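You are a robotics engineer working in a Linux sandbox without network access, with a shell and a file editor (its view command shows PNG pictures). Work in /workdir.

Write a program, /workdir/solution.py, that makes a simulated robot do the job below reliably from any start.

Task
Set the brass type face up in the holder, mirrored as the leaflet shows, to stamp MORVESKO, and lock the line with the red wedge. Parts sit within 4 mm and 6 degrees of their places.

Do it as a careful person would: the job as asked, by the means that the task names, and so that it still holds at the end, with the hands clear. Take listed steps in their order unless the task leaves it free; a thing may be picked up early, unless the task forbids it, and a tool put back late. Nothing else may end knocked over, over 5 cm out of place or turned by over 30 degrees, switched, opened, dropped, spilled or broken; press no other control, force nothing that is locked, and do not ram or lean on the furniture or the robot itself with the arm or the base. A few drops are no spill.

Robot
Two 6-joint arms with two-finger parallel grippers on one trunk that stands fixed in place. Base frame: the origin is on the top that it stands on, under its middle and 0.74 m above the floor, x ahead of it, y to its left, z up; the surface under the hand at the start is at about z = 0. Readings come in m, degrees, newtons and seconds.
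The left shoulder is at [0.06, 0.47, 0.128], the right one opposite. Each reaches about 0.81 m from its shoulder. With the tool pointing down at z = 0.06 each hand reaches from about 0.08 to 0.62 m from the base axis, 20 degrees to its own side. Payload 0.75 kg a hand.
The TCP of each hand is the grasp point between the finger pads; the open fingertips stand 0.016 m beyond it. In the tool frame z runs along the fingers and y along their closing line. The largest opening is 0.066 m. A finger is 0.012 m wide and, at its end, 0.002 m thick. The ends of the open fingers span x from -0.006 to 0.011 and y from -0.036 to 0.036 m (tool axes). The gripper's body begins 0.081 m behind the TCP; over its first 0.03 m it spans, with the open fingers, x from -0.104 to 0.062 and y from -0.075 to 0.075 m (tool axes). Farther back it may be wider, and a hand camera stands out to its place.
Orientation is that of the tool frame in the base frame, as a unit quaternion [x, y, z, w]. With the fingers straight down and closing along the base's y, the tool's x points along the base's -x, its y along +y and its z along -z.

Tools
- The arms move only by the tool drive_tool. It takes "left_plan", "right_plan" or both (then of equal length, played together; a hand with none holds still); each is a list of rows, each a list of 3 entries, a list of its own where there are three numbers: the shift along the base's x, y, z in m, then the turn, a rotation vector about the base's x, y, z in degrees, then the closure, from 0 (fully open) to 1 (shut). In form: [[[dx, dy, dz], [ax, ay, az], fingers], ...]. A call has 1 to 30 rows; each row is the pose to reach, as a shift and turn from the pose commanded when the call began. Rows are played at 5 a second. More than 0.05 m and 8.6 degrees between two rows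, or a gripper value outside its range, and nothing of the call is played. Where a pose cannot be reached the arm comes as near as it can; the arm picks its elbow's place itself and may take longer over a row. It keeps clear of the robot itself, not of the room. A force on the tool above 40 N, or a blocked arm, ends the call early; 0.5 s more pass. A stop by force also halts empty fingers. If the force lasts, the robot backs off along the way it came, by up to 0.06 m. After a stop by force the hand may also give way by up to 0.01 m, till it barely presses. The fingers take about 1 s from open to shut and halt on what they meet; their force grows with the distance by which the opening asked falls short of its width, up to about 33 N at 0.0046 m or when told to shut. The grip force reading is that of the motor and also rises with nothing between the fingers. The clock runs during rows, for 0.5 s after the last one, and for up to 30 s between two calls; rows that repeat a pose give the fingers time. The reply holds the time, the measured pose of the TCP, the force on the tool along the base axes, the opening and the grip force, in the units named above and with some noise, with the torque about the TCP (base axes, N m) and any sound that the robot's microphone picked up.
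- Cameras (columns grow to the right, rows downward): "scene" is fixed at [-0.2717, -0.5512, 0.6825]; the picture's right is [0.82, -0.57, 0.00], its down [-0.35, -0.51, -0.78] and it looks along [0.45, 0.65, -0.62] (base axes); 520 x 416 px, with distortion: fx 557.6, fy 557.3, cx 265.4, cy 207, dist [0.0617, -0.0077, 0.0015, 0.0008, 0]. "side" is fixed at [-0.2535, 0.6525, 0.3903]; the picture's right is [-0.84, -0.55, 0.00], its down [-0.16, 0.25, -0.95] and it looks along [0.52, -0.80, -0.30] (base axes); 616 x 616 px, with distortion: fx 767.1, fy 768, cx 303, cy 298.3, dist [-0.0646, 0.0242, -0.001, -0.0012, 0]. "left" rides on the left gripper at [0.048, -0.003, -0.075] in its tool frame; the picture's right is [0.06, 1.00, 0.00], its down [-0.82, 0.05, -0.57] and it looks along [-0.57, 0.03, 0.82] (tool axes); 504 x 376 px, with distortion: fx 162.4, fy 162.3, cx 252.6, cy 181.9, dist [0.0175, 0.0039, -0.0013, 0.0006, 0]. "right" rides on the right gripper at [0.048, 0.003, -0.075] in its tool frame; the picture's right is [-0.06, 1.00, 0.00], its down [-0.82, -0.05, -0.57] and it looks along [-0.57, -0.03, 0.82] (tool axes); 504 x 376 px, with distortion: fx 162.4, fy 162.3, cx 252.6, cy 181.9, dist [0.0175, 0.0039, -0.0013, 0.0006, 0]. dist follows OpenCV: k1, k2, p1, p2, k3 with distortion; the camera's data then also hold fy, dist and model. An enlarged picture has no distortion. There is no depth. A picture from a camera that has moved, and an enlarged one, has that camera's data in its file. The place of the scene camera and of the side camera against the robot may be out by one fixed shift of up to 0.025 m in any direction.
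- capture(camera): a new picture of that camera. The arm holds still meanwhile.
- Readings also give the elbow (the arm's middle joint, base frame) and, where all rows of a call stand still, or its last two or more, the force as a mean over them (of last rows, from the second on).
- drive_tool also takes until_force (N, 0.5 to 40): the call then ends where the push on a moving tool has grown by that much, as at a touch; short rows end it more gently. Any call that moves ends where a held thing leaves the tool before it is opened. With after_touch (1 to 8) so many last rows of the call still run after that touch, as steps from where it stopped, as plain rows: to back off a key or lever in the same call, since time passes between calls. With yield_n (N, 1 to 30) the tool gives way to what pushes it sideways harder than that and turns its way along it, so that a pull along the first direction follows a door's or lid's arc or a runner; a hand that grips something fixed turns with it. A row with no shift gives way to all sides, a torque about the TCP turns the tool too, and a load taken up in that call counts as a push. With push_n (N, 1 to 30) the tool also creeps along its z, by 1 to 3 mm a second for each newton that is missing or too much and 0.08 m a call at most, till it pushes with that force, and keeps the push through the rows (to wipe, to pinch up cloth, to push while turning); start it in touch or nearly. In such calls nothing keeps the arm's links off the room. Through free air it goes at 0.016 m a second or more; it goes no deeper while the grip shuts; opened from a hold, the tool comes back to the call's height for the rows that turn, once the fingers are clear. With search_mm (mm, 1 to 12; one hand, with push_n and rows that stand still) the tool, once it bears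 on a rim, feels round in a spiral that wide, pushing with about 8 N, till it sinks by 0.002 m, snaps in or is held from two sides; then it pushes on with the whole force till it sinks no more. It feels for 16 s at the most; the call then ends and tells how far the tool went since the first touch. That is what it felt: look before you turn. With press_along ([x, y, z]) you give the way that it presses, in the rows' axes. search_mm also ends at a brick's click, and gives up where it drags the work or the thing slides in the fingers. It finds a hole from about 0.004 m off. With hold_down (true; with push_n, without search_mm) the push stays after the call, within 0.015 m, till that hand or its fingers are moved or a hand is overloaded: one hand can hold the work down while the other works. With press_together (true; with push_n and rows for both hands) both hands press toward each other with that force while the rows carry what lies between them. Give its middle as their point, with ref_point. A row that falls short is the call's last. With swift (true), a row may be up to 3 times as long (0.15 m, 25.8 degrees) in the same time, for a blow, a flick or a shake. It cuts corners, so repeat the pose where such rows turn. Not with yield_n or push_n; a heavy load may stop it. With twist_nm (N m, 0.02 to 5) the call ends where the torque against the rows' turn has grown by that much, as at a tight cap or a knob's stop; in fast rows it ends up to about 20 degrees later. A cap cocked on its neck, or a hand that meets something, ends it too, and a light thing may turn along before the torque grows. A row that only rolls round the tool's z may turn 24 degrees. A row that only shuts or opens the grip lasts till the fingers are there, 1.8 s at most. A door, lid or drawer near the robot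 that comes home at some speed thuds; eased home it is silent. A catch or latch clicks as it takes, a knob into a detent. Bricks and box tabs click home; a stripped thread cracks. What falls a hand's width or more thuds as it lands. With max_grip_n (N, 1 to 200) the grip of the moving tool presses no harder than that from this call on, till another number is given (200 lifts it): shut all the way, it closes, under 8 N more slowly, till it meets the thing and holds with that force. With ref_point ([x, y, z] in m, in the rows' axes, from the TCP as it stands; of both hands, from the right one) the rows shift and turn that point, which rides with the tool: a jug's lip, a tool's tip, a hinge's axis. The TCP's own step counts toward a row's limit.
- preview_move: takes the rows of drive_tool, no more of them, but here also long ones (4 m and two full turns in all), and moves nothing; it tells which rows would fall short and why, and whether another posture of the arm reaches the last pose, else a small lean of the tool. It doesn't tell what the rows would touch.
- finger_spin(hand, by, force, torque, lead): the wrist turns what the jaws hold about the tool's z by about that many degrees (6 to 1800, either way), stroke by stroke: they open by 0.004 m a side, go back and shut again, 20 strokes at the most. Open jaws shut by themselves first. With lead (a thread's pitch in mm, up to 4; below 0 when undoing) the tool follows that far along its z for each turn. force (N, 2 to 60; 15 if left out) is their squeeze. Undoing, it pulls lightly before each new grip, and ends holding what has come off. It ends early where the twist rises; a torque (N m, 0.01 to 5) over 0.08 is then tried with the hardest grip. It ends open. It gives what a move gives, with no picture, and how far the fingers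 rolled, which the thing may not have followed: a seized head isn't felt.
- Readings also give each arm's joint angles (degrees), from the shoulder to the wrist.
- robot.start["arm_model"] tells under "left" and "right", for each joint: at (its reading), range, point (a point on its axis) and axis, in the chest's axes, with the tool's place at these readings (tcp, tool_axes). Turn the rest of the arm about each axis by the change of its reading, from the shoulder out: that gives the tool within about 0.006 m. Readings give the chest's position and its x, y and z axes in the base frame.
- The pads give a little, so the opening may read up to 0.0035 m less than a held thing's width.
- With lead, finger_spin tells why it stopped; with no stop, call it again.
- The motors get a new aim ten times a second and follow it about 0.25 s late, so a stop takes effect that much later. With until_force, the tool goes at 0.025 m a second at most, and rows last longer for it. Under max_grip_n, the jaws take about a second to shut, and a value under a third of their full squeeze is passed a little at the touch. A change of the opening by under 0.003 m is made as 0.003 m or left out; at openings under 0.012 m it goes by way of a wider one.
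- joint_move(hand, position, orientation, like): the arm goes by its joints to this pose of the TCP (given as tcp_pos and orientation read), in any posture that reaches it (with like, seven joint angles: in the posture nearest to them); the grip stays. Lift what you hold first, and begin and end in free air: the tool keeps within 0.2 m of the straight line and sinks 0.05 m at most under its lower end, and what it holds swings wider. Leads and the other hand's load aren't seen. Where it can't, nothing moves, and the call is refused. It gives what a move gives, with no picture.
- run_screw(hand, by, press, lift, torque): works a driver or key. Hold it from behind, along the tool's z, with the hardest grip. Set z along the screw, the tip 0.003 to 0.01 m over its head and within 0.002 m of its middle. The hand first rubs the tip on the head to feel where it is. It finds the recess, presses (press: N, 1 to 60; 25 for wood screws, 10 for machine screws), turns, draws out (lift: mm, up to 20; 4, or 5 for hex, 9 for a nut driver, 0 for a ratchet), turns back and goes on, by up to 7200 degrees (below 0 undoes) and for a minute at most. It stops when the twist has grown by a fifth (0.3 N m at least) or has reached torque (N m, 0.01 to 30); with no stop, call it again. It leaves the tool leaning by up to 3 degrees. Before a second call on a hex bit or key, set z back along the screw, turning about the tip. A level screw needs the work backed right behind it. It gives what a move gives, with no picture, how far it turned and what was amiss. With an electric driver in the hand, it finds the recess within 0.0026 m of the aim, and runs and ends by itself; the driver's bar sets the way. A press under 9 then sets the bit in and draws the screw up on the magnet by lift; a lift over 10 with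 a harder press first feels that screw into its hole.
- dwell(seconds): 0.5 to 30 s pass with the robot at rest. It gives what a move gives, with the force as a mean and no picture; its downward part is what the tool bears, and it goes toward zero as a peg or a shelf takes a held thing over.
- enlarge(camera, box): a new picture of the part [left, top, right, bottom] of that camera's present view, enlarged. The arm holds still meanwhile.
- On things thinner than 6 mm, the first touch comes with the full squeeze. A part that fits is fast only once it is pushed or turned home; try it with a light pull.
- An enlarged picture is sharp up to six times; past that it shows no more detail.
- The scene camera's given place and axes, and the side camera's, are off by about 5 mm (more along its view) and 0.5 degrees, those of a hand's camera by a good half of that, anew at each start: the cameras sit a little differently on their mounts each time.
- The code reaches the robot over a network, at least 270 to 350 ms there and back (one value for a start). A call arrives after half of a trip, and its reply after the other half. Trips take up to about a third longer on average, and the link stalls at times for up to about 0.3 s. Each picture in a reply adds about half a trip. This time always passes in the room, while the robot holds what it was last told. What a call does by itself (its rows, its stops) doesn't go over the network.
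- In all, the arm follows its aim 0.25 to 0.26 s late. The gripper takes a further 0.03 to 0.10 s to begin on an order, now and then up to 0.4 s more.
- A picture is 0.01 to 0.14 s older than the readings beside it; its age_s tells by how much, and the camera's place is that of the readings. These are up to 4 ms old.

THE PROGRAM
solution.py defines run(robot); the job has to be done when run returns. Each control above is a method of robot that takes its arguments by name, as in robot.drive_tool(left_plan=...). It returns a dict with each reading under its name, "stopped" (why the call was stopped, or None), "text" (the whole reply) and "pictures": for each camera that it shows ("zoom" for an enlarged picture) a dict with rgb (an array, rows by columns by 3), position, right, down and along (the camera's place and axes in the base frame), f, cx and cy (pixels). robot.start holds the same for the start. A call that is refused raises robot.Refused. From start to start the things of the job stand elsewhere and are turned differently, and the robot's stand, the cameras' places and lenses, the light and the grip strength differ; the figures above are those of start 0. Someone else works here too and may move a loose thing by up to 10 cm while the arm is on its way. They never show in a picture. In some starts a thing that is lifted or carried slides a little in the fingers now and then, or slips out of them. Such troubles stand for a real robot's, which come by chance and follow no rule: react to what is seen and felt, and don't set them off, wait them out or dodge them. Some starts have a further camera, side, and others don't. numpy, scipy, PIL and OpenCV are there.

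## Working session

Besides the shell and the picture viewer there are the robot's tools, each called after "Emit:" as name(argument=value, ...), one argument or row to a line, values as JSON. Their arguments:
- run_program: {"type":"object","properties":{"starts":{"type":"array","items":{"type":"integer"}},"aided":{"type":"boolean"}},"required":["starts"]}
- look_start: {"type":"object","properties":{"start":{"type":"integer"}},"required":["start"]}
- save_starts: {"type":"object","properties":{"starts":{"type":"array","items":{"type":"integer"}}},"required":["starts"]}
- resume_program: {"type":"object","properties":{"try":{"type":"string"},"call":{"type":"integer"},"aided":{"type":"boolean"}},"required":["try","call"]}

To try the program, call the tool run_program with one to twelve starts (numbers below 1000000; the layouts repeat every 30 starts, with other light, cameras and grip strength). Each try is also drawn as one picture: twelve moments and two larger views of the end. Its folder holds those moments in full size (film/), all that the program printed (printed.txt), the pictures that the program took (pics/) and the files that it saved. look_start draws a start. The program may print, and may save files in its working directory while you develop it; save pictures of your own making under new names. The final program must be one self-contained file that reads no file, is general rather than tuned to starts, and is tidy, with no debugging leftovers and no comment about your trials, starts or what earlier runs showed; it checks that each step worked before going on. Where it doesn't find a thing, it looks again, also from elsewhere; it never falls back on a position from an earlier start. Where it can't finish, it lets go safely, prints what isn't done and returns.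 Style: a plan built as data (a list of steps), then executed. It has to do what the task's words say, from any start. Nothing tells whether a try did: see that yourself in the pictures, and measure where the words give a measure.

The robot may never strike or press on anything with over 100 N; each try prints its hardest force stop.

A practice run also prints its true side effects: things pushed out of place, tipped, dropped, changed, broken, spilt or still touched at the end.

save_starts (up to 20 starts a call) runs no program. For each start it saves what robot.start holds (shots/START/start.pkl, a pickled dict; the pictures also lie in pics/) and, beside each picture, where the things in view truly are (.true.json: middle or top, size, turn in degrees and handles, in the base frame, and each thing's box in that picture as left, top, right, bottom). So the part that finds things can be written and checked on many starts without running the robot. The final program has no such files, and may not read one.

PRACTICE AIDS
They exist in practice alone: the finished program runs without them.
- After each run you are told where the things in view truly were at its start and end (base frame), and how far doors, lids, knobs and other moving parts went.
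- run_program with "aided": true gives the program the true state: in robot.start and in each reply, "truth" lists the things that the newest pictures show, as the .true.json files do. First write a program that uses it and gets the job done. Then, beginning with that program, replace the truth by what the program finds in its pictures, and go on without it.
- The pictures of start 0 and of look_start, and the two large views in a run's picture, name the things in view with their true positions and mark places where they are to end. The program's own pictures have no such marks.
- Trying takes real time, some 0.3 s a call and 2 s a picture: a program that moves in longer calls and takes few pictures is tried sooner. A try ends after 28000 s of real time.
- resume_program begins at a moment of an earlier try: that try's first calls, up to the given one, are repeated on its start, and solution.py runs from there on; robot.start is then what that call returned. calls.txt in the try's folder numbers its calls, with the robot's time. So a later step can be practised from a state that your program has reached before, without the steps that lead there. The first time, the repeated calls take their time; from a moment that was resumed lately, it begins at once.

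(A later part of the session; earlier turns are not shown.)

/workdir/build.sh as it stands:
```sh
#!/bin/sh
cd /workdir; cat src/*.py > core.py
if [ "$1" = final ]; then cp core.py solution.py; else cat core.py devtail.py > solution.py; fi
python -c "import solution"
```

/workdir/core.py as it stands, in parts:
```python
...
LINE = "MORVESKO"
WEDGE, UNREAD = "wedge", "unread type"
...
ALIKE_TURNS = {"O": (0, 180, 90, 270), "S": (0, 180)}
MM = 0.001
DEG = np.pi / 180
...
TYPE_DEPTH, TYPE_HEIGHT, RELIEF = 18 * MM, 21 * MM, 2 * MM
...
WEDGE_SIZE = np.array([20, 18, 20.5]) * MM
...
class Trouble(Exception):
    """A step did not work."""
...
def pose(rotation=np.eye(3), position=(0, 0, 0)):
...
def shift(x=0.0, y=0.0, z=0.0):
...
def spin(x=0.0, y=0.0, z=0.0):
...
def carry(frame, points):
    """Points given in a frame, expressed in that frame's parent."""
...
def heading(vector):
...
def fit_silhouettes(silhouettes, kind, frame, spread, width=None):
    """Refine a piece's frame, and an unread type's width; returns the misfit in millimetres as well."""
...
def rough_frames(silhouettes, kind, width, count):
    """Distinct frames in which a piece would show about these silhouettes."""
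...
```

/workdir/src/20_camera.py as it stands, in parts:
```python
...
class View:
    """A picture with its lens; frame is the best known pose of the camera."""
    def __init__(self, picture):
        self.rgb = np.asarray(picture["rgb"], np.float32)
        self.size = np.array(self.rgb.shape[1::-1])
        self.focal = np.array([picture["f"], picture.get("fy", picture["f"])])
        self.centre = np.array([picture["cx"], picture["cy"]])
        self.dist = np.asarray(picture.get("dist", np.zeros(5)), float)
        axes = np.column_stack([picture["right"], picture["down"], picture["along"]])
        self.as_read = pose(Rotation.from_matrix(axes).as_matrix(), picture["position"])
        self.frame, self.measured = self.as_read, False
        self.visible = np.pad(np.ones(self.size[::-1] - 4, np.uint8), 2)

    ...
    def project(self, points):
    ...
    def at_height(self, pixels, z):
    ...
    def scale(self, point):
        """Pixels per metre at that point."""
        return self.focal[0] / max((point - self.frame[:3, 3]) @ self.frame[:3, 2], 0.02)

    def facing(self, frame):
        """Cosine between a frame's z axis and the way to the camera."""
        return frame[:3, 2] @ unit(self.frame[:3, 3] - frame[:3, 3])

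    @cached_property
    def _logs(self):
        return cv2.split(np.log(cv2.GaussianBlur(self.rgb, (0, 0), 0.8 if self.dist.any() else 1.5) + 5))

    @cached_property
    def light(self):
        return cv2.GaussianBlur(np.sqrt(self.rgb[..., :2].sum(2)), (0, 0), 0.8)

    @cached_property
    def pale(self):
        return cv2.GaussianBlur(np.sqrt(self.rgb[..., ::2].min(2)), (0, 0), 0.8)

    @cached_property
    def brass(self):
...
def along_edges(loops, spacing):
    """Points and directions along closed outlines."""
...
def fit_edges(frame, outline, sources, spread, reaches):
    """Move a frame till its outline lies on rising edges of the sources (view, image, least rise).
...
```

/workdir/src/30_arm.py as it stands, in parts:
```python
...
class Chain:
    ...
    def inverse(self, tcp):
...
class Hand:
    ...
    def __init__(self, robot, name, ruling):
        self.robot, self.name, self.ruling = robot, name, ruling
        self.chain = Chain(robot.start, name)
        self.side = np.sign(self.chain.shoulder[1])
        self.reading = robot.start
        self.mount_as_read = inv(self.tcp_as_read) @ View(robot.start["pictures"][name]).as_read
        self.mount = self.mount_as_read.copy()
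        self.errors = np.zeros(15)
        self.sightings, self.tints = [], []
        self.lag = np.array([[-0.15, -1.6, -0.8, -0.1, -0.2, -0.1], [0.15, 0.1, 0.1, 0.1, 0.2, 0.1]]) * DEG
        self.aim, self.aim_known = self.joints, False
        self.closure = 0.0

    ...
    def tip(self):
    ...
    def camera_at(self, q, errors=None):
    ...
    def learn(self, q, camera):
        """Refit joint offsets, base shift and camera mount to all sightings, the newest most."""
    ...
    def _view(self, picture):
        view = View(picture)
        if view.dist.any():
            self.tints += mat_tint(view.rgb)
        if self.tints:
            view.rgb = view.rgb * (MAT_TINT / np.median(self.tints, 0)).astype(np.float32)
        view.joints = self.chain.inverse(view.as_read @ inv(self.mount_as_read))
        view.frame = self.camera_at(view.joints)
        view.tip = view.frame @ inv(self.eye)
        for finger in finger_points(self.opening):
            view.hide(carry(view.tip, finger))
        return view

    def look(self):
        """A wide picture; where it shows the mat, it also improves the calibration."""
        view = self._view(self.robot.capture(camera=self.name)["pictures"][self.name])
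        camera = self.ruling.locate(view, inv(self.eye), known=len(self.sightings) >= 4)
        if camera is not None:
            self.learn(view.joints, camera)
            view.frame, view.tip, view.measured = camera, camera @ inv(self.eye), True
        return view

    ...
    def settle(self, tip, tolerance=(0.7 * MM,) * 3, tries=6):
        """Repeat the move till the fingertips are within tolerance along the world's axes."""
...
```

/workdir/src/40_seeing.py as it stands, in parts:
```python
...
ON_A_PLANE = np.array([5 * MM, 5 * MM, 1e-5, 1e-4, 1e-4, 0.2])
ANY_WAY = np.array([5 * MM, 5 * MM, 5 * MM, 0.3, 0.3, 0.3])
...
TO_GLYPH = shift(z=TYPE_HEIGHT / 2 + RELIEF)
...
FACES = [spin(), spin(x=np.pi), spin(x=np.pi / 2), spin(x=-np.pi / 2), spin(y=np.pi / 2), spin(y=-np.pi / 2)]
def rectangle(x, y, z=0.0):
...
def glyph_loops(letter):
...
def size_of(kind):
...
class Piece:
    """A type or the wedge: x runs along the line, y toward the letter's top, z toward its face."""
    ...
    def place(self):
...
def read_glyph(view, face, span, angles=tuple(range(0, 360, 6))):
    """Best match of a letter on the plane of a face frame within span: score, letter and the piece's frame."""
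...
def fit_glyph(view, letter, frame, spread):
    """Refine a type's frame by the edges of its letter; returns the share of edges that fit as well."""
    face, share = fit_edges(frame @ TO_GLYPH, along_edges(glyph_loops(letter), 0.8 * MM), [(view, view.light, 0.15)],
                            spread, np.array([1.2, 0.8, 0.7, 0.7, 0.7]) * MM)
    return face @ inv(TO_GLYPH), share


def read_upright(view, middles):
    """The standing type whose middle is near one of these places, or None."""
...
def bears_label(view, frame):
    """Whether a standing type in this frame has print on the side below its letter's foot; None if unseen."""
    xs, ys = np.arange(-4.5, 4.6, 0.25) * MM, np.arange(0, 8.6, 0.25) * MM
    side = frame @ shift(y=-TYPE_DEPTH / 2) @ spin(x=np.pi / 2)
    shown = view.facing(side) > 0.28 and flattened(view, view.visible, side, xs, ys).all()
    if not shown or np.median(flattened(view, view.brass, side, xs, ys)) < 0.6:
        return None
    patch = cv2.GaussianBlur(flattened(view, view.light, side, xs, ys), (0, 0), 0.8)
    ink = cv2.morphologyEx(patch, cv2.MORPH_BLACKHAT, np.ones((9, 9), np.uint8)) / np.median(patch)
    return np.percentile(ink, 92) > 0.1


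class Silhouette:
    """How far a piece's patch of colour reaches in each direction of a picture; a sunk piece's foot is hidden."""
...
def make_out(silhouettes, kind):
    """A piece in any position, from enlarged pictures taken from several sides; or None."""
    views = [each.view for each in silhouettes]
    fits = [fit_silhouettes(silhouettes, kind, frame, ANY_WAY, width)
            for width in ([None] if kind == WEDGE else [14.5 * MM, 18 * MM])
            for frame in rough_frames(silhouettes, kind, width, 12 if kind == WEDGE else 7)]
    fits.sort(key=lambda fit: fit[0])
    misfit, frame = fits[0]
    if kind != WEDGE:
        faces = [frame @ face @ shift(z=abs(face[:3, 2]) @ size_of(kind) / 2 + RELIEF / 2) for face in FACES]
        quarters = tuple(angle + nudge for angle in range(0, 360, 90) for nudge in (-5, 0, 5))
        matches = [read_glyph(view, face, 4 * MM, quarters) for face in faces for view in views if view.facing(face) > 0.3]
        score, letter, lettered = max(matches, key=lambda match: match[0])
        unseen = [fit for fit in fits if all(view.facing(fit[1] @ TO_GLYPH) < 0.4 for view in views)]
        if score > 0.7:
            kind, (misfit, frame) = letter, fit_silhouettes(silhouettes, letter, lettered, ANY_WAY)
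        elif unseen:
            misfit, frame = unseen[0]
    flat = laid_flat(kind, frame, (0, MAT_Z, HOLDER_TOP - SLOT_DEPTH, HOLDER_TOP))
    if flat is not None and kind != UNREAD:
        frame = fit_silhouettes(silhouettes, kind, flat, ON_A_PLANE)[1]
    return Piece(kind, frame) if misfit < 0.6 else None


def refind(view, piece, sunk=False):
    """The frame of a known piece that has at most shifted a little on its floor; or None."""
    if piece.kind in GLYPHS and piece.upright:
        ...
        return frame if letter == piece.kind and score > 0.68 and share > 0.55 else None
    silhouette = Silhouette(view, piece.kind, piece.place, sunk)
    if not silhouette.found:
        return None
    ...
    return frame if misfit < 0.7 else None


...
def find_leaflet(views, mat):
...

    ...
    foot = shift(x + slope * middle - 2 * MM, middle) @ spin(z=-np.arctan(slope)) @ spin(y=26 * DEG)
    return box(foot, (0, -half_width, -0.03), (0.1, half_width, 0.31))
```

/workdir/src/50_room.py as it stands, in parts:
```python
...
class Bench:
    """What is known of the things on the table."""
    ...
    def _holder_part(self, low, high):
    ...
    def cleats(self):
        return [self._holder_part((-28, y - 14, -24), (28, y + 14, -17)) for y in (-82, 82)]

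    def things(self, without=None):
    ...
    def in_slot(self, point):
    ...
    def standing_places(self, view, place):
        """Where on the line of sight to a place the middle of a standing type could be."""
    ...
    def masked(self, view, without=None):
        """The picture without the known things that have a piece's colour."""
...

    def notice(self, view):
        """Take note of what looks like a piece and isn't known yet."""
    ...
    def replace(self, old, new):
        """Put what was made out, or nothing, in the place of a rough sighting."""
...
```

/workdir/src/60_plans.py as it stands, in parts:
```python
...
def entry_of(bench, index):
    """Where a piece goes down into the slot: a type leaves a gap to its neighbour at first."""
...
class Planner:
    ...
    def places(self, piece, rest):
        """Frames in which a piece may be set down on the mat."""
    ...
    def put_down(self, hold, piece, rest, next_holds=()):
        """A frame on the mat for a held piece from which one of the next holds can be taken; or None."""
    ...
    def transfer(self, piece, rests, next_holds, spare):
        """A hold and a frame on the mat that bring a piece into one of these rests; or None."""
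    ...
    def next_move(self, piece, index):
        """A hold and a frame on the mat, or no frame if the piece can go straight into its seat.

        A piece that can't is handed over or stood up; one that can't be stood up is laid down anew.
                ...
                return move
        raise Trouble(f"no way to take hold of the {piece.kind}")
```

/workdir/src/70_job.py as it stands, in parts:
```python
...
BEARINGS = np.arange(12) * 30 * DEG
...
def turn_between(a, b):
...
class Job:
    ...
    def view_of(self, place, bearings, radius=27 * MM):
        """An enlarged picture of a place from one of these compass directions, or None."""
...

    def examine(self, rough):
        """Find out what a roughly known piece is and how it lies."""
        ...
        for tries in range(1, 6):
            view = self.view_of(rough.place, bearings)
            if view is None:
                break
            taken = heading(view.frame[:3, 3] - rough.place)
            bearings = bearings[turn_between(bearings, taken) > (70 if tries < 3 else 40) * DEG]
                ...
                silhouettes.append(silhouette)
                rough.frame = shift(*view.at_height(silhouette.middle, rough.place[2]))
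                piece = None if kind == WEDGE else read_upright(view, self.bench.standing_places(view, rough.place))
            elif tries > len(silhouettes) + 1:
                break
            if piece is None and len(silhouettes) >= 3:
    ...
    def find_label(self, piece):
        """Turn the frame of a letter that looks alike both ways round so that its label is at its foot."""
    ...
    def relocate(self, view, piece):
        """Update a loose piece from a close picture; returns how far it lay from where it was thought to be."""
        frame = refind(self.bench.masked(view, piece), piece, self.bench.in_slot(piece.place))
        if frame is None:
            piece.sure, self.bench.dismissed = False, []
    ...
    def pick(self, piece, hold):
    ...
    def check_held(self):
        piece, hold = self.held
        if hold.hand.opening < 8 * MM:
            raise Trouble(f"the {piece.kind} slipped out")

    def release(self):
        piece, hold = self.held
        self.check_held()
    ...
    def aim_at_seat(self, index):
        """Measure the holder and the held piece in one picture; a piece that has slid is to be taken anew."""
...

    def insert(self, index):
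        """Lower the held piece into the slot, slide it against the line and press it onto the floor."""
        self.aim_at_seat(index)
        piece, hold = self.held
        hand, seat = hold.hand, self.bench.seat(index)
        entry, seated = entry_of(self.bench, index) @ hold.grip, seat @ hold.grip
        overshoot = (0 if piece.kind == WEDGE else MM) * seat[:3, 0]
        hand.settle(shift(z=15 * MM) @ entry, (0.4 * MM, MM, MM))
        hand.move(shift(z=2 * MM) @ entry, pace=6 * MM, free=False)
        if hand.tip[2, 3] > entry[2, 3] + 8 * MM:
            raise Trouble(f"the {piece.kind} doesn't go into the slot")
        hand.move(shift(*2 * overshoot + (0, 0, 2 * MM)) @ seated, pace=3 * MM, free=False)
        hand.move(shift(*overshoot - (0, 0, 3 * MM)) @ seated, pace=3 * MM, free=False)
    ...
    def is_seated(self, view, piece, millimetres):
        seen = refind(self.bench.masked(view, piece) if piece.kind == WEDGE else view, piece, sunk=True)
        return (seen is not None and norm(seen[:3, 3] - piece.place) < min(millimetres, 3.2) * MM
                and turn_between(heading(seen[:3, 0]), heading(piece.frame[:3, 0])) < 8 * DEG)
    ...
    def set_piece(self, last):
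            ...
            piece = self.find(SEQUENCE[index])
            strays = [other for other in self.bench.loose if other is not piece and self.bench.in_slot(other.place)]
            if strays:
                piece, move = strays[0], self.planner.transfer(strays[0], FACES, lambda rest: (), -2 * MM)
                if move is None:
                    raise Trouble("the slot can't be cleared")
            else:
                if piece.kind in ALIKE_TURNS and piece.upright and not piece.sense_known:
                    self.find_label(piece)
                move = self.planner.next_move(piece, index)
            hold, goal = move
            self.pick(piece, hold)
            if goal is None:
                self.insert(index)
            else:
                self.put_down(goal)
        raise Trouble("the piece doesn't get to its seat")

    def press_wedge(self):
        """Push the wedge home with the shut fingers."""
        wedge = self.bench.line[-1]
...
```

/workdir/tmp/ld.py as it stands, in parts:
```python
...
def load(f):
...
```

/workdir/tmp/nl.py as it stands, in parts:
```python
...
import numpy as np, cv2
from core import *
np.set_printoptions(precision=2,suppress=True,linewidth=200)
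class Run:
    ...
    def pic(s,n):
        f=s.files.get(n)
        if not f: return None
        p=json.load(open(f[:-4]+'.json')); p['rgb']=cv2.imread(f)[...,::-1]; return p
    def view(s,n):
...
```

View /workdir/tmp/w.png

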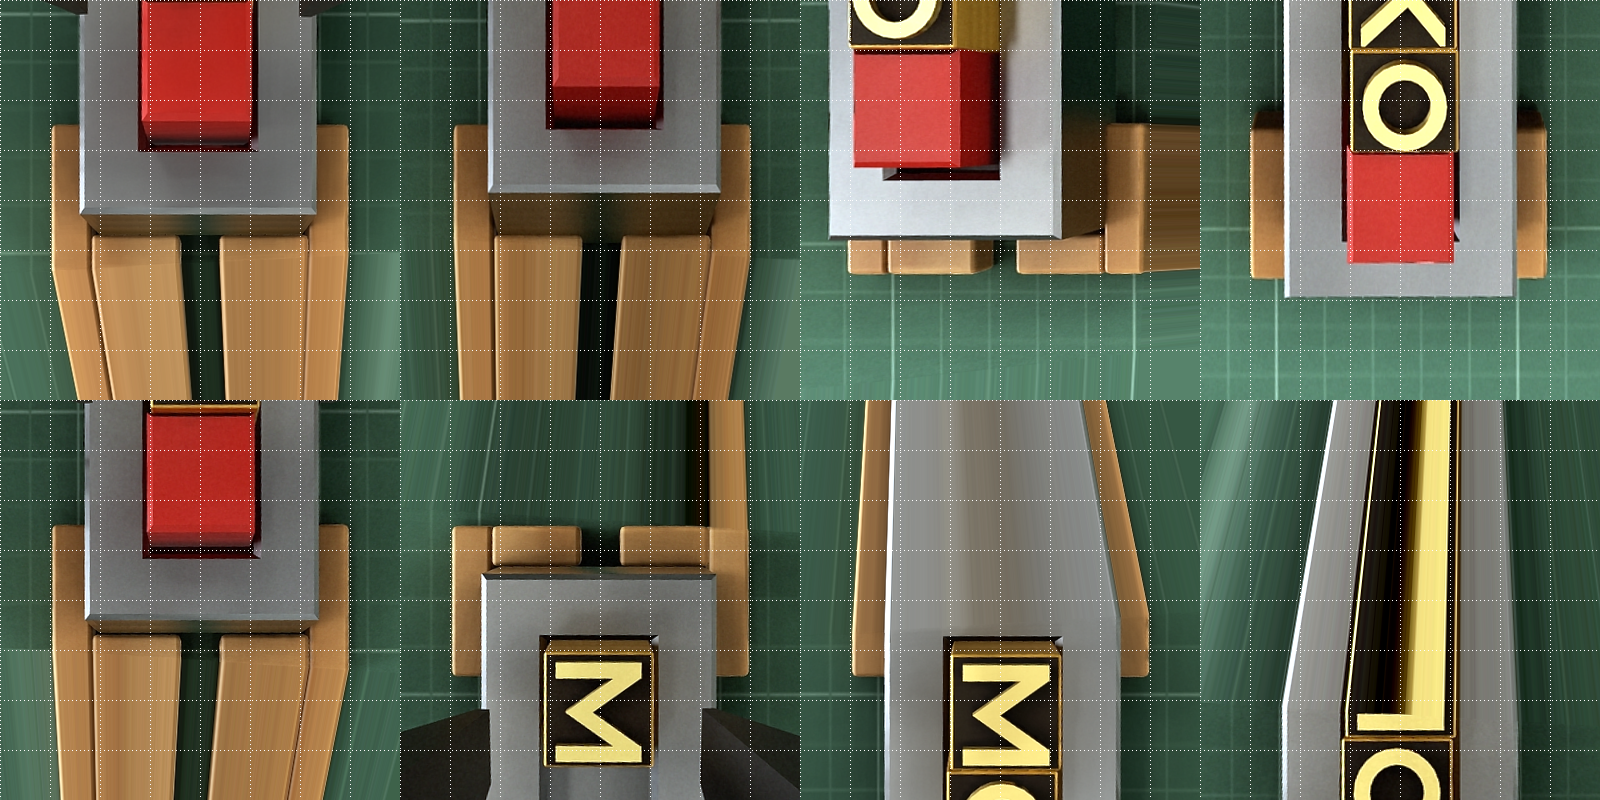

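```bash
cd /workdir && cp -r src tmp/src_012 && python - <<'EOF'
def sub(f,a,b,n=1):
    s=open(f).read(); assert s.count(a)>=1,(f,a); assert n!=1 or s.count(a)==1,(f,a,s.count(a)); open(f,'w').write(s.replace(a,b))
f='src/20_camera.py'
sub(f,"""        self.as_read = pose(Rotation.from_matrix(axes).as_matrix(), picture["position"])
        self.frame, self.measured = self.as_read, False
""","""        self.frame = pose(Rotation.from_matrix(axes).as_matrix(), picture["position"])
        self.tip, self.measured = None, False
""")
sub(f,"""    @cached_property
    def brass(self):""","""    @cached_property
    def bright_red(self):
        return cv2.GaussianBlur(np.sqrt(np.maximum(self.rgb[..., 0] - self.rgb[..., 1:].max(2), 0)), (0, 0), 1.0)

    @cached_property
    def brass(self):""")
f='src/30_arm.py'
sub(f,"""        self.mount_as_read = inv(self.tcp_as_read) @ View(robot.start["pictures"][name]).as_read
        self.mount = self.mount_as_read.copy()
""","""        self.mount = inv(self.tcp_as_read) @ View(robot.start["pictures"][name]).frame
""")
sub(f,"""        view.joints = self.chain.inverse(view.as_read @ inv(self.mount_as_read))
        view.frame = self.camera_at(view.joints)
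        view.tip = view.frame @ inv(self.eye)
""","""        view.frame, view.tip = self.camera_at(self.joints), self.tip
""")
sub(f,"self.learn(view.joints, camera)","self.learn(self.joints, camera)")
f='src/40_seeing.py'
sub(f,'''    """Refine a type's frame by the edges of its letter; returns the share of edges that fit as well."""
    face, share = fit_edges(frame @ TO_GLYPH, along_edges(glyph_loops(letter), 0.8 * MM), [(view, view.light, 0.15)],
                            spread, np.array([1.2, 0.8, 0.7, 0.7, 0.7]) * MM)
    return face @ inv(TO_GLYPH), share
''','''    """Refine a type's frame by the edges of its letter and its face; returns the share of them that fit as well."""
    rim = rectangle(*size_of(letter)[:2] / 2 - 0.5 * MM, -RELIEF)[::-1]
    outline, reaches = along_edges([*glyph_loops(letter), rim], 0.8 * MM), np.array([1.2, 0.8, 0.7, 0.7, 0.7]) * MM
    fits = [fit_edges(frame @ TO_GLYPH @ spin(z=angle * DEG), outline, [(view, view.light, 0.15)], spread, reaches)
            for angle in ((0, 10, -10, 20, -20, 30, -30, 40, -40) if letter == "O" else (0,))]
    face, share = max(fits, key=lambda fit: round(fit[1], 1))
    return face @ inv(TO_GLYPH), share


def fit_wedge(view, frame):
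    """Refine the frame of a standing wedge by the edges of its top; None where it isn't there."""
    half = WEDGE_SIZE / 2 - 0.5 * MM
    top, share = fit_edges(frame @ shift(z=half[2]), along_edges([rectangle(*half[:2])], MM),
                           [(view, view.bright_red, 0.15)], ON_A_PLANE, np.array([3, 2, 1.5, 1, 1]) * MM)
    return top @ shift(z=-half[2]) if share > 0.45 else None
''')
sub(f,"view.facing(side) > 0.28","view.facing(side) > 0.21")
sub(f,"np.percentile(ink, 92) > 0.1","np.percentile(ink, 92) > 0.065")
sub(f,"""    silhouette = Silhouette(view, piece.kind, piece.place, sunk)
""","""    if piece.kind == WEDGE and sunk:
        return fit_wedge(view, piece.frame)
    silhouette = Silhouette(view, piece.kind, piece.place, sunk)
""")
sub(f,"(0.1, half_width, 0.31)","(0.3, half_width, 0.31)")
f='src/50_room.py'
sub(f,"""        return [self._holder_part((-28, y - 14, -24), (28, y + 14, -17)) for y in (-82, 82)]
""","""        sides = [self._holder_part((x - 5, y - 16, -24), (x + 5, y + 16, -17)) for x in (-26, 26) for y in (-80, 80)]
        return sides + [self._holder_part((-21, y - 5, -24), (21, y + 5, -17)) for y in (-91, 91)]
""")
f='src/60_plans.py'
sub(f,'''        raise Trouble(f"no way to take hold of the {piece.kind}")
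''','''        return None
''')
sub(f,'''"""A hold and a frame on the mat, or no frame if the piece can go straight into its seat.
''','''"""A hold and a frame on the mat (no frame if the piece can go straight into its seat), or None.
''')
f='src/70_job.py'
sub(f,"""                rough.frame = shift(*view.at_height(silhouette.middle, rough.place[2]))
                piece = None if kind == WEDGE else read_upright(view, self.bench.standing_places(view, rough.place))
""","""                rough.frame = shift(*view.at_height(silhouette.middle, rough.place[2]))
                middles = self.bench.standing_places(view, rough.place)
                piece = self.wedge_in_slot(view, middles) if kind == WEDGE else read_upright(view, middles)
""")
sub(f,"""    def examine(self, rough):""","""    def wedge_in_slot(self, view, middles):
        \"\"\"The wedge, if it stands in the slot at about one of these places.\"\"\"
        seat = self.bench.seat(len(LINE))
        for middle in middles:
            if self.bench.in_slot(middle) and abs(middle[2] - seat[2, 3]) < MM:
                frame = fit_wedge(view, seat @ shift(x=carry(inv(seat), middle)[0]))
                return None if frame is None else Piece(WEDGE, frame)
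        return None

    def examine(self, rough):""")
sub(f,"""        frame = refind(self.bench.masked(view, piece), piece, self.bench.in_slot(piece.place))
""","""        frame = self.bench.refind(view, piece)
""")
sub(f,"""        seen = refind(self.bench.masked(view, piece) if piece.kind == WEDGE else view, piece, sunk=True)
""","""        seen = self.bench.refind(view, piece)
""")
sub('src/50_room.py',"""    def notice(self, view):""","""    def refind(self, view, piece):
        sunk = self.in_slot(piece.place)
        return refind(view if sunk and piece.upright else self.masked(view, piece), piece, sunk)

    def notice(self, view):""")
sub(f,"""        self.aim_at_seat(index)
        piece, hold = self.held
        hand, seat = hold.hand, self.bench.seat(index)
        entry, seated = entry_of(self.bench, index) @ hold.grip, seat @ hold.grip
        overshoot = (0 if piece.kind == WEDGE else MM) * seat[:3, 0]
        hand.settle(shift(z=15 * MM) @ entry, (0.4 * MM, MM, MM))
        hand.move(shift(z=2 * MM) @ entry, pace=6 * MM, free=False)
        if hand.tip[2, 3] > entry[2, 3] + 8 * MM:
            raise Trouble(f"the {piece.kind} doesn't go into the slot")
        hand.move(""","""        piece, hold = self.held
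        if not any(self.enter_slot(index, aside * MM) for aside in (0, 0, 1.3, -1.3)):
            raise Trouble(f"the {piece.kind} doesn't go into the slot")
        hand, seat = hold.hand, self.bench.seat(index)
        seated, overshoot = seat @ hold.grip, (0 if piece.kind == WEDGE else MM) * seat[:3, 0]
        hand.move(""")
sub(f,"""    def insert(self, index):""","""    def enter_slot(self, index, aside):
        \"\"\"Lower the held piece to just above the slot's floor; False if it comes to rest on the rim.\"\"\"
        self.aim_at_seat(index)
        hold = self.held[1]
        entry = entry_of(self.bench, index) @ shift(y=aside) @ hold.grip
        hold.hand.settle(shift(z=15 * MM) @ entry, (0.4 * MM, MM, MM))
        hold.hand.move(shift(z=2 * MM) @ entry, pace=6 * MM, free=False)
        return hold.hand.tip[2, 3] < entry[2, 3] + 7.5 * MM

    def insert(self, index):""")
sub(f,"""            strays = [other for other in self.bench.loose if other is not piece and self.bench.in_slot(other.place)]
            if strays:
                piece, move = strays[0], self.planner.transfer(strays[0], FACES, lambda rest: (), -2 * MM)
                if move is None:
                    raise Trouble("the slot can't be cleared")
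            else:
                if piece.kind in ALIKE_TURNS and piece.upright and not piece.sense_known:
                    self.find_label(piece)
                move = self.planner.next_move(piece, index)
            hold, goal = move
            self.pick(piece, hold)
            if goal is None:
                self.insert(index)
            else:
                self.put_down(goal)
""","""            strays = [other for other in self.bench.loose
                      if self.bench.in_slot(other.place) and (other is not piece or other.kind == WEDGE)]
            if strays:
                piece, move = strays[0], self.planner.transfer(strays[0], FACES, lambda rest: (), -2 * MM)
            else:
                if piece.kind in ALIKE_TURNS and piece.upright and not piece.sense_known:
                    self.find_label(piece)
                move = self.planner.next_move(piece, index)
            if move is None:
                piece.sure = False
                raise Trouble(f"there is no way to take hold of the {piece.kind}")
            hold, goal = move
            self.pick(piece, hold)
            if goal is None:
                self.insert(index)
            else:
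                self.put_down(goal)
                piece.sure &= not strays
""")
EOF
sed -i 's/_wrapf(.refind.,lambda o,v,p,\*a:_stack\[-1\]!=.relocate. and/_wrapf("refind",lambda o,v,p,*a:_stack[-1]!="relocate" and/' devtail.py
./build.sh; sed -i 's/^from core import \*/from core import */' tmp/nl.py; cd tmp; cat > t7.py <<'EOF'
from nl import *
import time
# regression of read_upright on all examine pictures
for name in ('012_start1','012_start4'):
    R=Run(name)
    b=Bench([]); b.mat=R.mat; b.leaflet=R.leaflet
    for n,v in R.views.items():
        if R.calls[n][2]!='enlarge' or v[8][-1]!='examine': continue
        V=R.view(n); b.holder=V.holder
        p=min((p for p in v[9] if not p[2]),key=lambda p:norm(V.project(p[1][:3,3])-V.size/2))
        if p[0]=='wedge': continue
        s=Silhouette(V,UNREAD,p[1][:3,3],False)
        if not s.found: print(name,n,'none'); continue
        mids=b.standing_places(V,V.at_height(s.middle,p[1][2,3]))
        t=time.time()
        sc,l,f=max([read_glyph(V, shift(*m) @ TO_GLYPH, 10 * MM) for m in mids],key=lambda m:m[0])
        f,sh=fit_glyph(V,l,f,ON_A_PLANE); lv=np.arccos(fit_glyph(V,l,f,ANY_WAY)[0][2,2])/DEG
        print(name[-1],n,l,'%.2f %.2f tilt %.1f yaw %.1f  %.1fs'%(sc,sh,lv,heading(f[:3,0])/DEG,time.time()-t))
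EOF
python t7.py
```

```text
1 65 A 0.89 1.00 tilt 2.0 yaw -89.7  0.1s
1 68 N 0.92 0.87 tilt 1.7 yaw -89.8  0.0s
1 71 A 0.52 0.15 tilt 11.4 yaw -139.2  0.0s
1 75 A 0.54 0.20 tilt 8.5 yaw 166.7  0.0s
1 78 E 0.87 0.93 tilt 3.8 yaw 133.5  0.0s
1 81 K 0.88 0.88 tilt 1.3 yaw 34.8  0.0s
1 84 O 0.94 0.96 tilt 1.6 yaw 106.5  0.1s
1 88 O 0.94 0.96 tilt 1.5 yaw 107.5  0.1s
1 93 T 0.94 0.98 tilt 1.5 yaw -89.9  0.0s
1 111 R 0.92 1.00 tilt 1.1 yaw -26.4  0.0s
1 114 S 0.93 1.00 tilt 1.8 yaw 161.2  0.0s
1 117 V 0.92 0.98 tilt 2.3 yaw -105.9  0.0s
1 159 A 0.53 0.19 tilt 1.6 yaw 49.4  0.0s
1 164 A 0.51 0.22 tilt 2.8 yaw -78.5  0.0s
1 168 A 0.53 0.22 tilt 21.8 yaw -79.5  0.0s
1 171 A 0.52 0.22 tilt 6.0 yaw -77.5  0.0s
1 220 A 0.51 0.19 tilt 5.9 yaw 50.8  0.0s
1 225 A 0.52 0.17 tilt 5.3 yaw -129.7  0.0s
1 229 A 0.52 0.15 tilt 8.8 yaw -39.3  0.0s
1 236 A 0.52 0.19 tilt 9.5 yaw 103.0  0.0s
1 279 A 0.52 0.22 tilt 1.4 yaw -78.7  0.0s
1 284 A 0.53 0.18 tilt 1.4 yaw 49.4  0.0s
1 288 A 0.53 0.22 tilt 3.0 yaw -40.6  0.0s
1 325 M 0.89 0.92 tilt 1.5 yaw 15.2  0.0s
1 372 M 0.92 0.92 tilt 1.4 yaw -179.7  0.0s
1 414 M 0.92 0.92 tilt 1.0 yaw 30.6  0.0s
1 477 O 0.94 0.99 tilt 1.8 yaw 104.7  0.1s
1 567 A 0.64 0.35 tilt 6.2 yaw -155.1  0.0s
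012_start1 571 none
1 608 V 0.92 1.00 tilt 1.3 yaw -149.7  0.0s
1 647 V 0.91 0.98 tilt 2.1 yaw 0.2  0.0s
1 688 V 0.91 0.98 tilt 2.0 yaw -44.5  0.0s
1 723 V 0.91 0.98 tilt 2.3 yaw 0.4  0.0s
1 825 S 0.90 1.00 tilt 1.3 yaw 90.0  0.1s
4 66 A 0.90 0.93 tilt 2.6 yaw -89.7  0.0s
4 70 N 0.92 0.88 tilt 1.8 yaw 90.0  0.0s
4 74 M 0.92 0.89 tilt 2.1 yaw -175.1  0.0s
4 78 O 0.94 0.89 tilt 1.3 yaw 177.1  0.1s
4 82 R 0.94 0.98 tilt 3.1 yaw 130.5  0.0s
4 85 K 0.92 0.82 tilt 1.8 yaw -78.6  0.0s
4 88 E 0.92 0.96 tilt 2.2 yaw 130.5  0.0s
4 92 O 0.92 0.96 tilt 1.8 yaw 68.0  0.1s
4 97 T 0.93 0.98 tilt 1.9 yaw -89.9  0.0s
4 106 V 0.93 0.97 tilt 2.2 yaw -108.8  0.0s
4 120 S 0.94 0.97 tilt 2.8 yaw 157.9  0.0s
012_start4 201 none
4 205 A 0.52 0.22 tilt 4.1 yaw -153.1  0.0s
012_start4 524 none
4 528 A 0.63 0.30 tilt 2.7 yaw -161.3  0.0s
```

```bash
cd /workdir && cat > tmp/t8.py <<'EOF'
from nl import *
R=Run('012_start1'); ims=[]
for n in (71,75,140,159,164,168,171,197,279,284,288,298):
    V=R.view(n); im=np.clip(V.rgb,0,255).astype(np.uint8).copy()
    c=V.at_height(V.size/2,0.021)
    cv2.putText(im,'%d %s b%d'%(n,V.hand,heading(V.frame[:3,3]-c)/DEG),(5,20),0,0.7,(255,255,0),2); ims.append(cv2.resize(im,(480,360)))
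while len(ims)%4: ims.append(ims[0]*0)
cv2.imwrite('/workdir/tmp/w.png',np.vstack([np.hstack(ims[i:i+4]) for i in range(0,len(ims),4)])[...,::-1])
EOF
cd tmp; python t8.py
```

```text
(no output)
```

View /workdir/tmp/w.png

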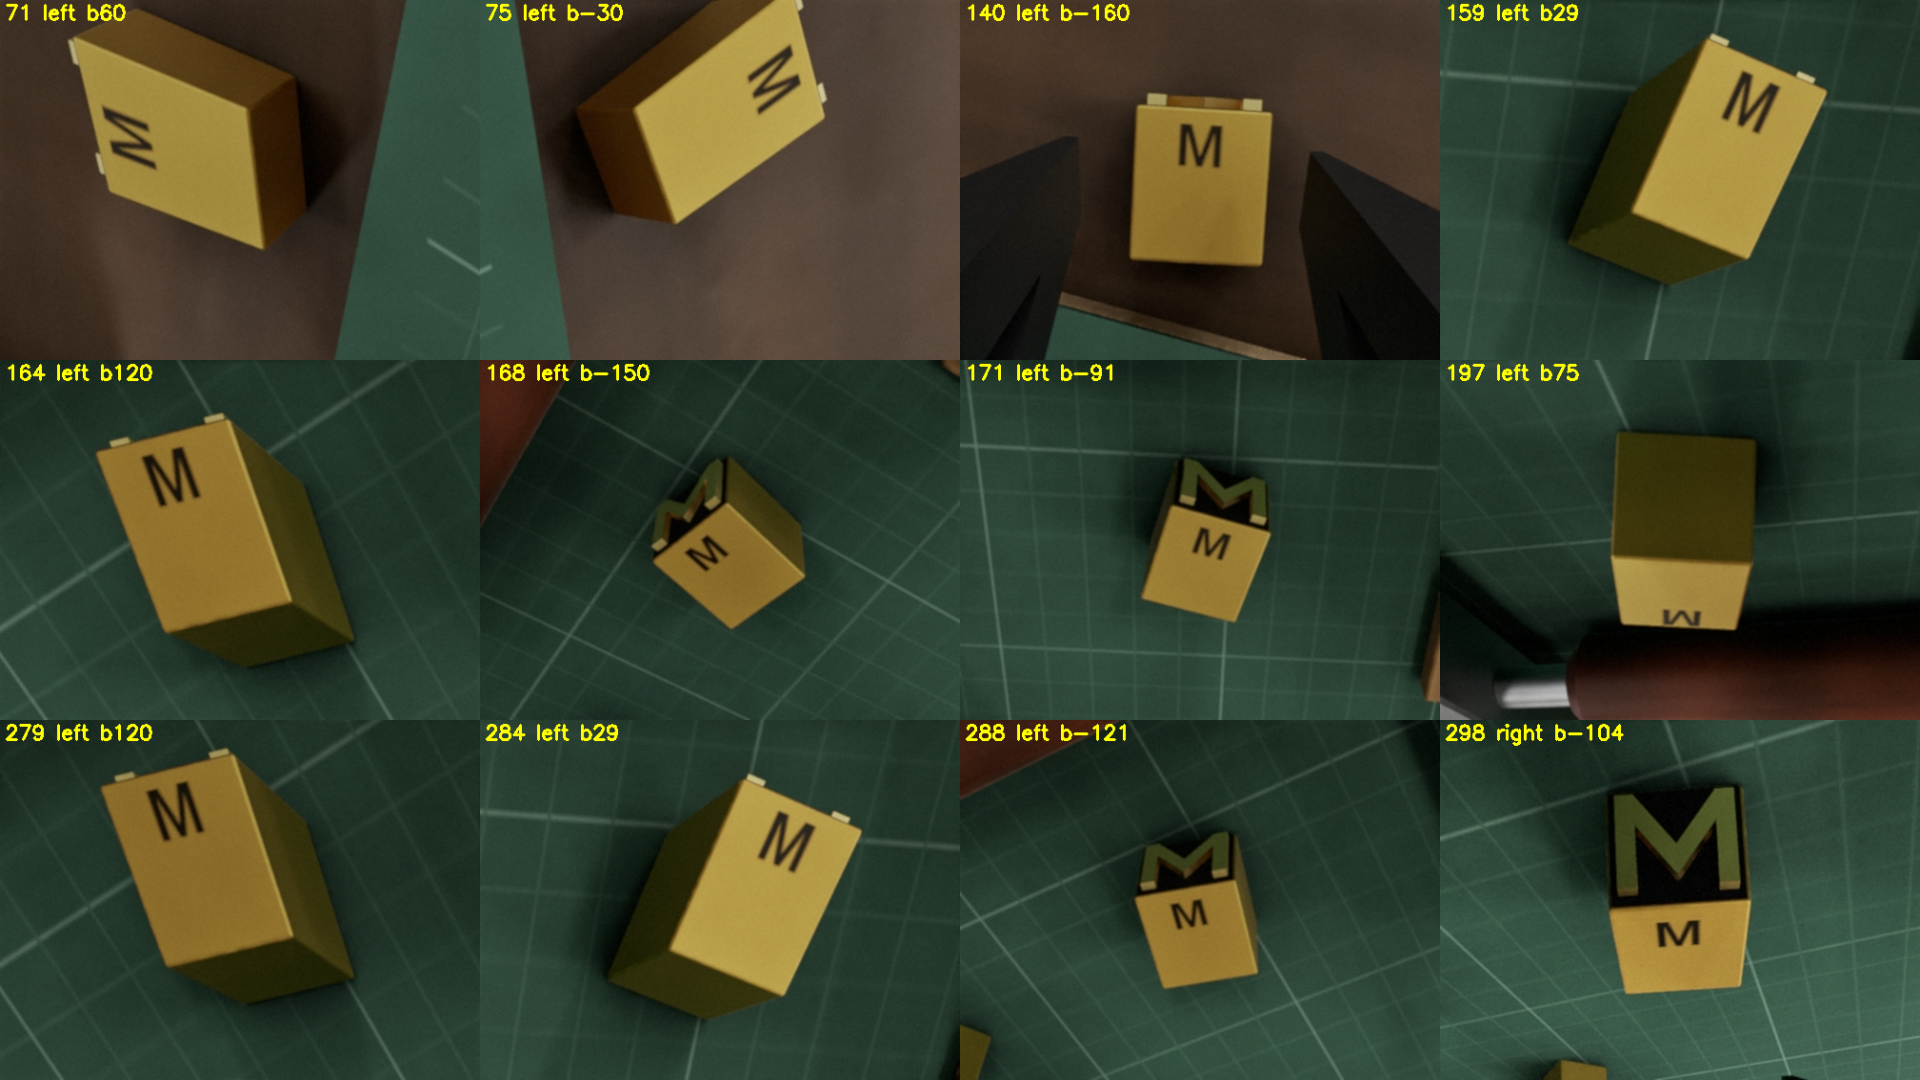

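```bash
cd /workdir && cat > tmp/t9.py <<'EOF'
from nl import *
import time
R=Run('012_start1')
for ns in ((71,75),(159,164,168),(159,164,168,171),(279,284,288),(220,225,229,236)):
    sil=[]
    for n in ns:
        V=R.view(n); c=V.at_height(V.size/2,0.021); sil.append(Silhouette(V,UNREAD,c,False))
    kind=UNREAD; views=[s.view for s in sil]
    fits = [fit_silhouettes(sil, kind, frame, ANY_WAY, width) for width in ([14.5 * MM, 18 * MM]) for frame in rough_frames(sil, kind, width, 7)]
    fits.sort(key=lambda fit: fit[0])
    print(ns)
    for m,f in fits[:5]: print('  %.2f'%m,f[:3,3]/MM,f[:3,2],f[:3,0])
    frame=fits[0][1]
    quarters = tuple(angle + nudge for angle in range(0, 360, 90) for nudge in (-5, 0, 5))
    for off in (0,0.5,1):
      for k,face in enumerate(FACES):
        F=frame @ face @ shift(z=abs(face[:3, 2]) @ size_of(kind) / 2 + RELIEF *off)
        for n,v in zip(ns,views):
            if v.facing(F)>0.3:
                s,l,f=read_glyph(v,F,4*MM,quarters)
                if s>0.5:
                    g,sh=fit_glyph(v,l,f,ANY_WAY)
                    print('     off',off,'face',k,'view',n,'facing %.2f score %.2f'%(v.facing(F),s),l,'share %.2f'%sh, 'sil %.2f'%fit_silhouettes(sil,l,f,ANY_WAY)[0])
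EOF
cd tmp; python t9.py; cd ..; python - <<'EOF'
import json,glob
for s in range(30):
    seen={}
    for f in glob.glob('shots/%d/pics/*.true.json'%s):
        d=json.load(open(f))
        d=d if isinstance(d,list) else d.get('things',d)
        for t in d:
            if 'type' in t['name'] or 'wedge' in t['name']: seen[json.dumps({k:v for k,v in t.items() if k!='box'})]=1
    ly=[k for k in seen if json.loads(k).get('middle',json.loads(k).get('top'))[2]<0.02]
    if ly: print(s,ly)
EOF
```

```text
(71, 75)
  0.10 [ 78.18 103.39   9.53] [-0.97 -0.22  0.  ] [ 0.22 -0.97  0.01]
  0.17 [ 78.13 103.59   9.39] [-0.97 -0.22  0.01] [-0.   -0.02 -1.  ]
  0.17 [ 78.13 103.59   9.4 ] [-0.97 -0.22  0.01] [-0.   -0.02 -1.  ]
  0.20 [ 78.02 103.29   9.44] [ 0.98  0.22 -0.02] [-0.22  0.98 -0.01]
  0.20 [ 78.02 103.29   9.44] [ 0.98  0.22 -0.02] [-0.22  0.98 -0.01]
(159, 164, 168)
  0.16 [246.11  23.67  21.52] [-0.26 -0.97 -0.01] [ 0.97 -0.26  0.  ]
  0.16 [246.11  23.67  21.52] [-0.26 -0.97 -0.01] [ 0.97 -0.26  0.  ]
  0.22 [246.09  23.85  21.53] [-0.25 -0.97 -0.  ] [-0.01  0.   -1.  ]
  0.22 [246.09  23.85  21.53] [-0.25 -0.97 -0.  ] [-0.01  0.   -1.  ]
  0.22 [246.09  23.85  21.52] [-0.25 -0.97 -0.  ] [-0.01  0.   -1.  ]
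     off 0 face 0 view 168 facing 0.33 score 0.58 M share 0.30 sil 0.10
     off 0.5 face 0 view 168 facing 0.33 score 0.60 M share 0.20 sil 0.10
     off 1 face 0 view 168 facing 0.32 score 0.61 M share 0.24 sil 0.10
(159, 164, 168, 171)
  0.16 [246.07  23.62  21.47] [-0.26 -0.97 -0.01] [ 0.97 -0.26  0.  ]
  0.16 [246.07  23.62  21.47] [-0.26 -0.97 -0.01] [ 0.97 -0.26  0.  ]
  0.16 [246.07  23.62  21.47] [-0.26 -0.97 -0.01] [ 0.97 -0.26  0.  ]
  0.22 [246.05  23.55  21.47] [ 0.26  0.97 -0.01] [-0.97  0.26 -0.01]
  0.22 [246.05  23.55  21.47] [ 0.26  0.97 -0.01] [-0.97  0.26 -0.01]
     off 0 face 0 view 168 facing 0.34 score 0.58 M share 0.29 sil 0.11
     off 0 face 0 view 171 facing 0.47 score 0.70 M share 0.85 sil 0.11
     off 0.5 face 0 view 168 facing 0.33 score 0.60 M share 0.18 sil 0.11
     off 0.5 face 0 view 171 facing 0.47 score 0.69 M share 0.85 sil 0.11
     off 1 face 0 view 168 facing 0.33 score 0.60 M share 0.23 sil 0.11
     off 1 face 0 view 171 facing 0.46 score 0.72 M share 0.85 sil 0.11
(279, 284, 288)
  0.15 [246.04  23.7   21.36] [-0.26 -0.97 -0.02] [ 0.97 -0.26 -0.  ]
  0.15 [246.04  23.7   21.36] [-0.26 -0.97 -0.02] [ 0.97 -0.26 -0.  ]
  0.15 [246.04  23.7   21.36] [-0.26 -0.97 -0.02] [ 0.97 -0.26 -0.  ]
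  0.21 [246.03  23.64  21.32] [0.26 0.97 0.01] [-0.97  0.26  0.  ]
  0.21 [246.03  23.64  21.32] [0.26 0.97 0.01] [-0.97  0.26  0.  ]
     off 0 face 0 view 288 facing 0.47 score 0.70 M share 0.79 sil 0.10
     off 0.5 face 0 view 288 facing 0.46 score 0.70 M share 0.76 sil 0.10
     off 1 face 0 view 288 facing 0.46 score 0.72 M share 0.81 sil 0.10
(220, 225, 229, 236)
  0.13 [247.03  21.62  24.71] [-0. -0. -1.] [-0.97  0.24  0.  ]
  0.13 [247.03  21.62  24.71] [0. 0. 1.] [-0.97  0.24  0.  ]
  0.13 [247.03  21.62  24.71] [-0. -0. -1.] [ 0.97 -0.24 -0.  ]
  0.13 [247.03  21.62  24.71] [0. 0. 1.] [ 0.97 -0.24 -0.  ]
  0.21 [247.03  21.62  24.94] [ 0.   -0.01 -1.  ] [ 0.24  0.97 -0.01]Traceback (most recent call last):
  File "<stdin>", line 9, in <module>
TypeError: 'NoneType' object is not subscriptable
```

```bash
cd /workdir && python - <<'EOF'
def sub(f,a,b,n=1):
    s=open(f).read(); assert s.count(a)>=1,(f,a); assert n!=1 or s.count(a)==1,(f,a,s.count(a)); open(f,'w').write(s.replace(a,b))
sub('src/40_seeing.py',"        if score > 0.7:\n","        if score > 0.62:\n")
f='src/70_job.py'
sub(f,"""            view = self.view_of(rough.place, bearings)
            if view is None:
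                break
            taken""","""            lying = piece is not None and abs(piece.frame[2, 2]) < 0.7
            toward_face = BEARINGS[turn_between(BEARINGS, heading(piece.frame[:3, 2])) < 25 * DEG] if lying else ()
            view = self.view_of(rough.place, toward_face) or self.view_of(rough.place, bearings)
            if view is None:
                break
            taken""")
EOF
./build.sh
```

```text
(no output)
```

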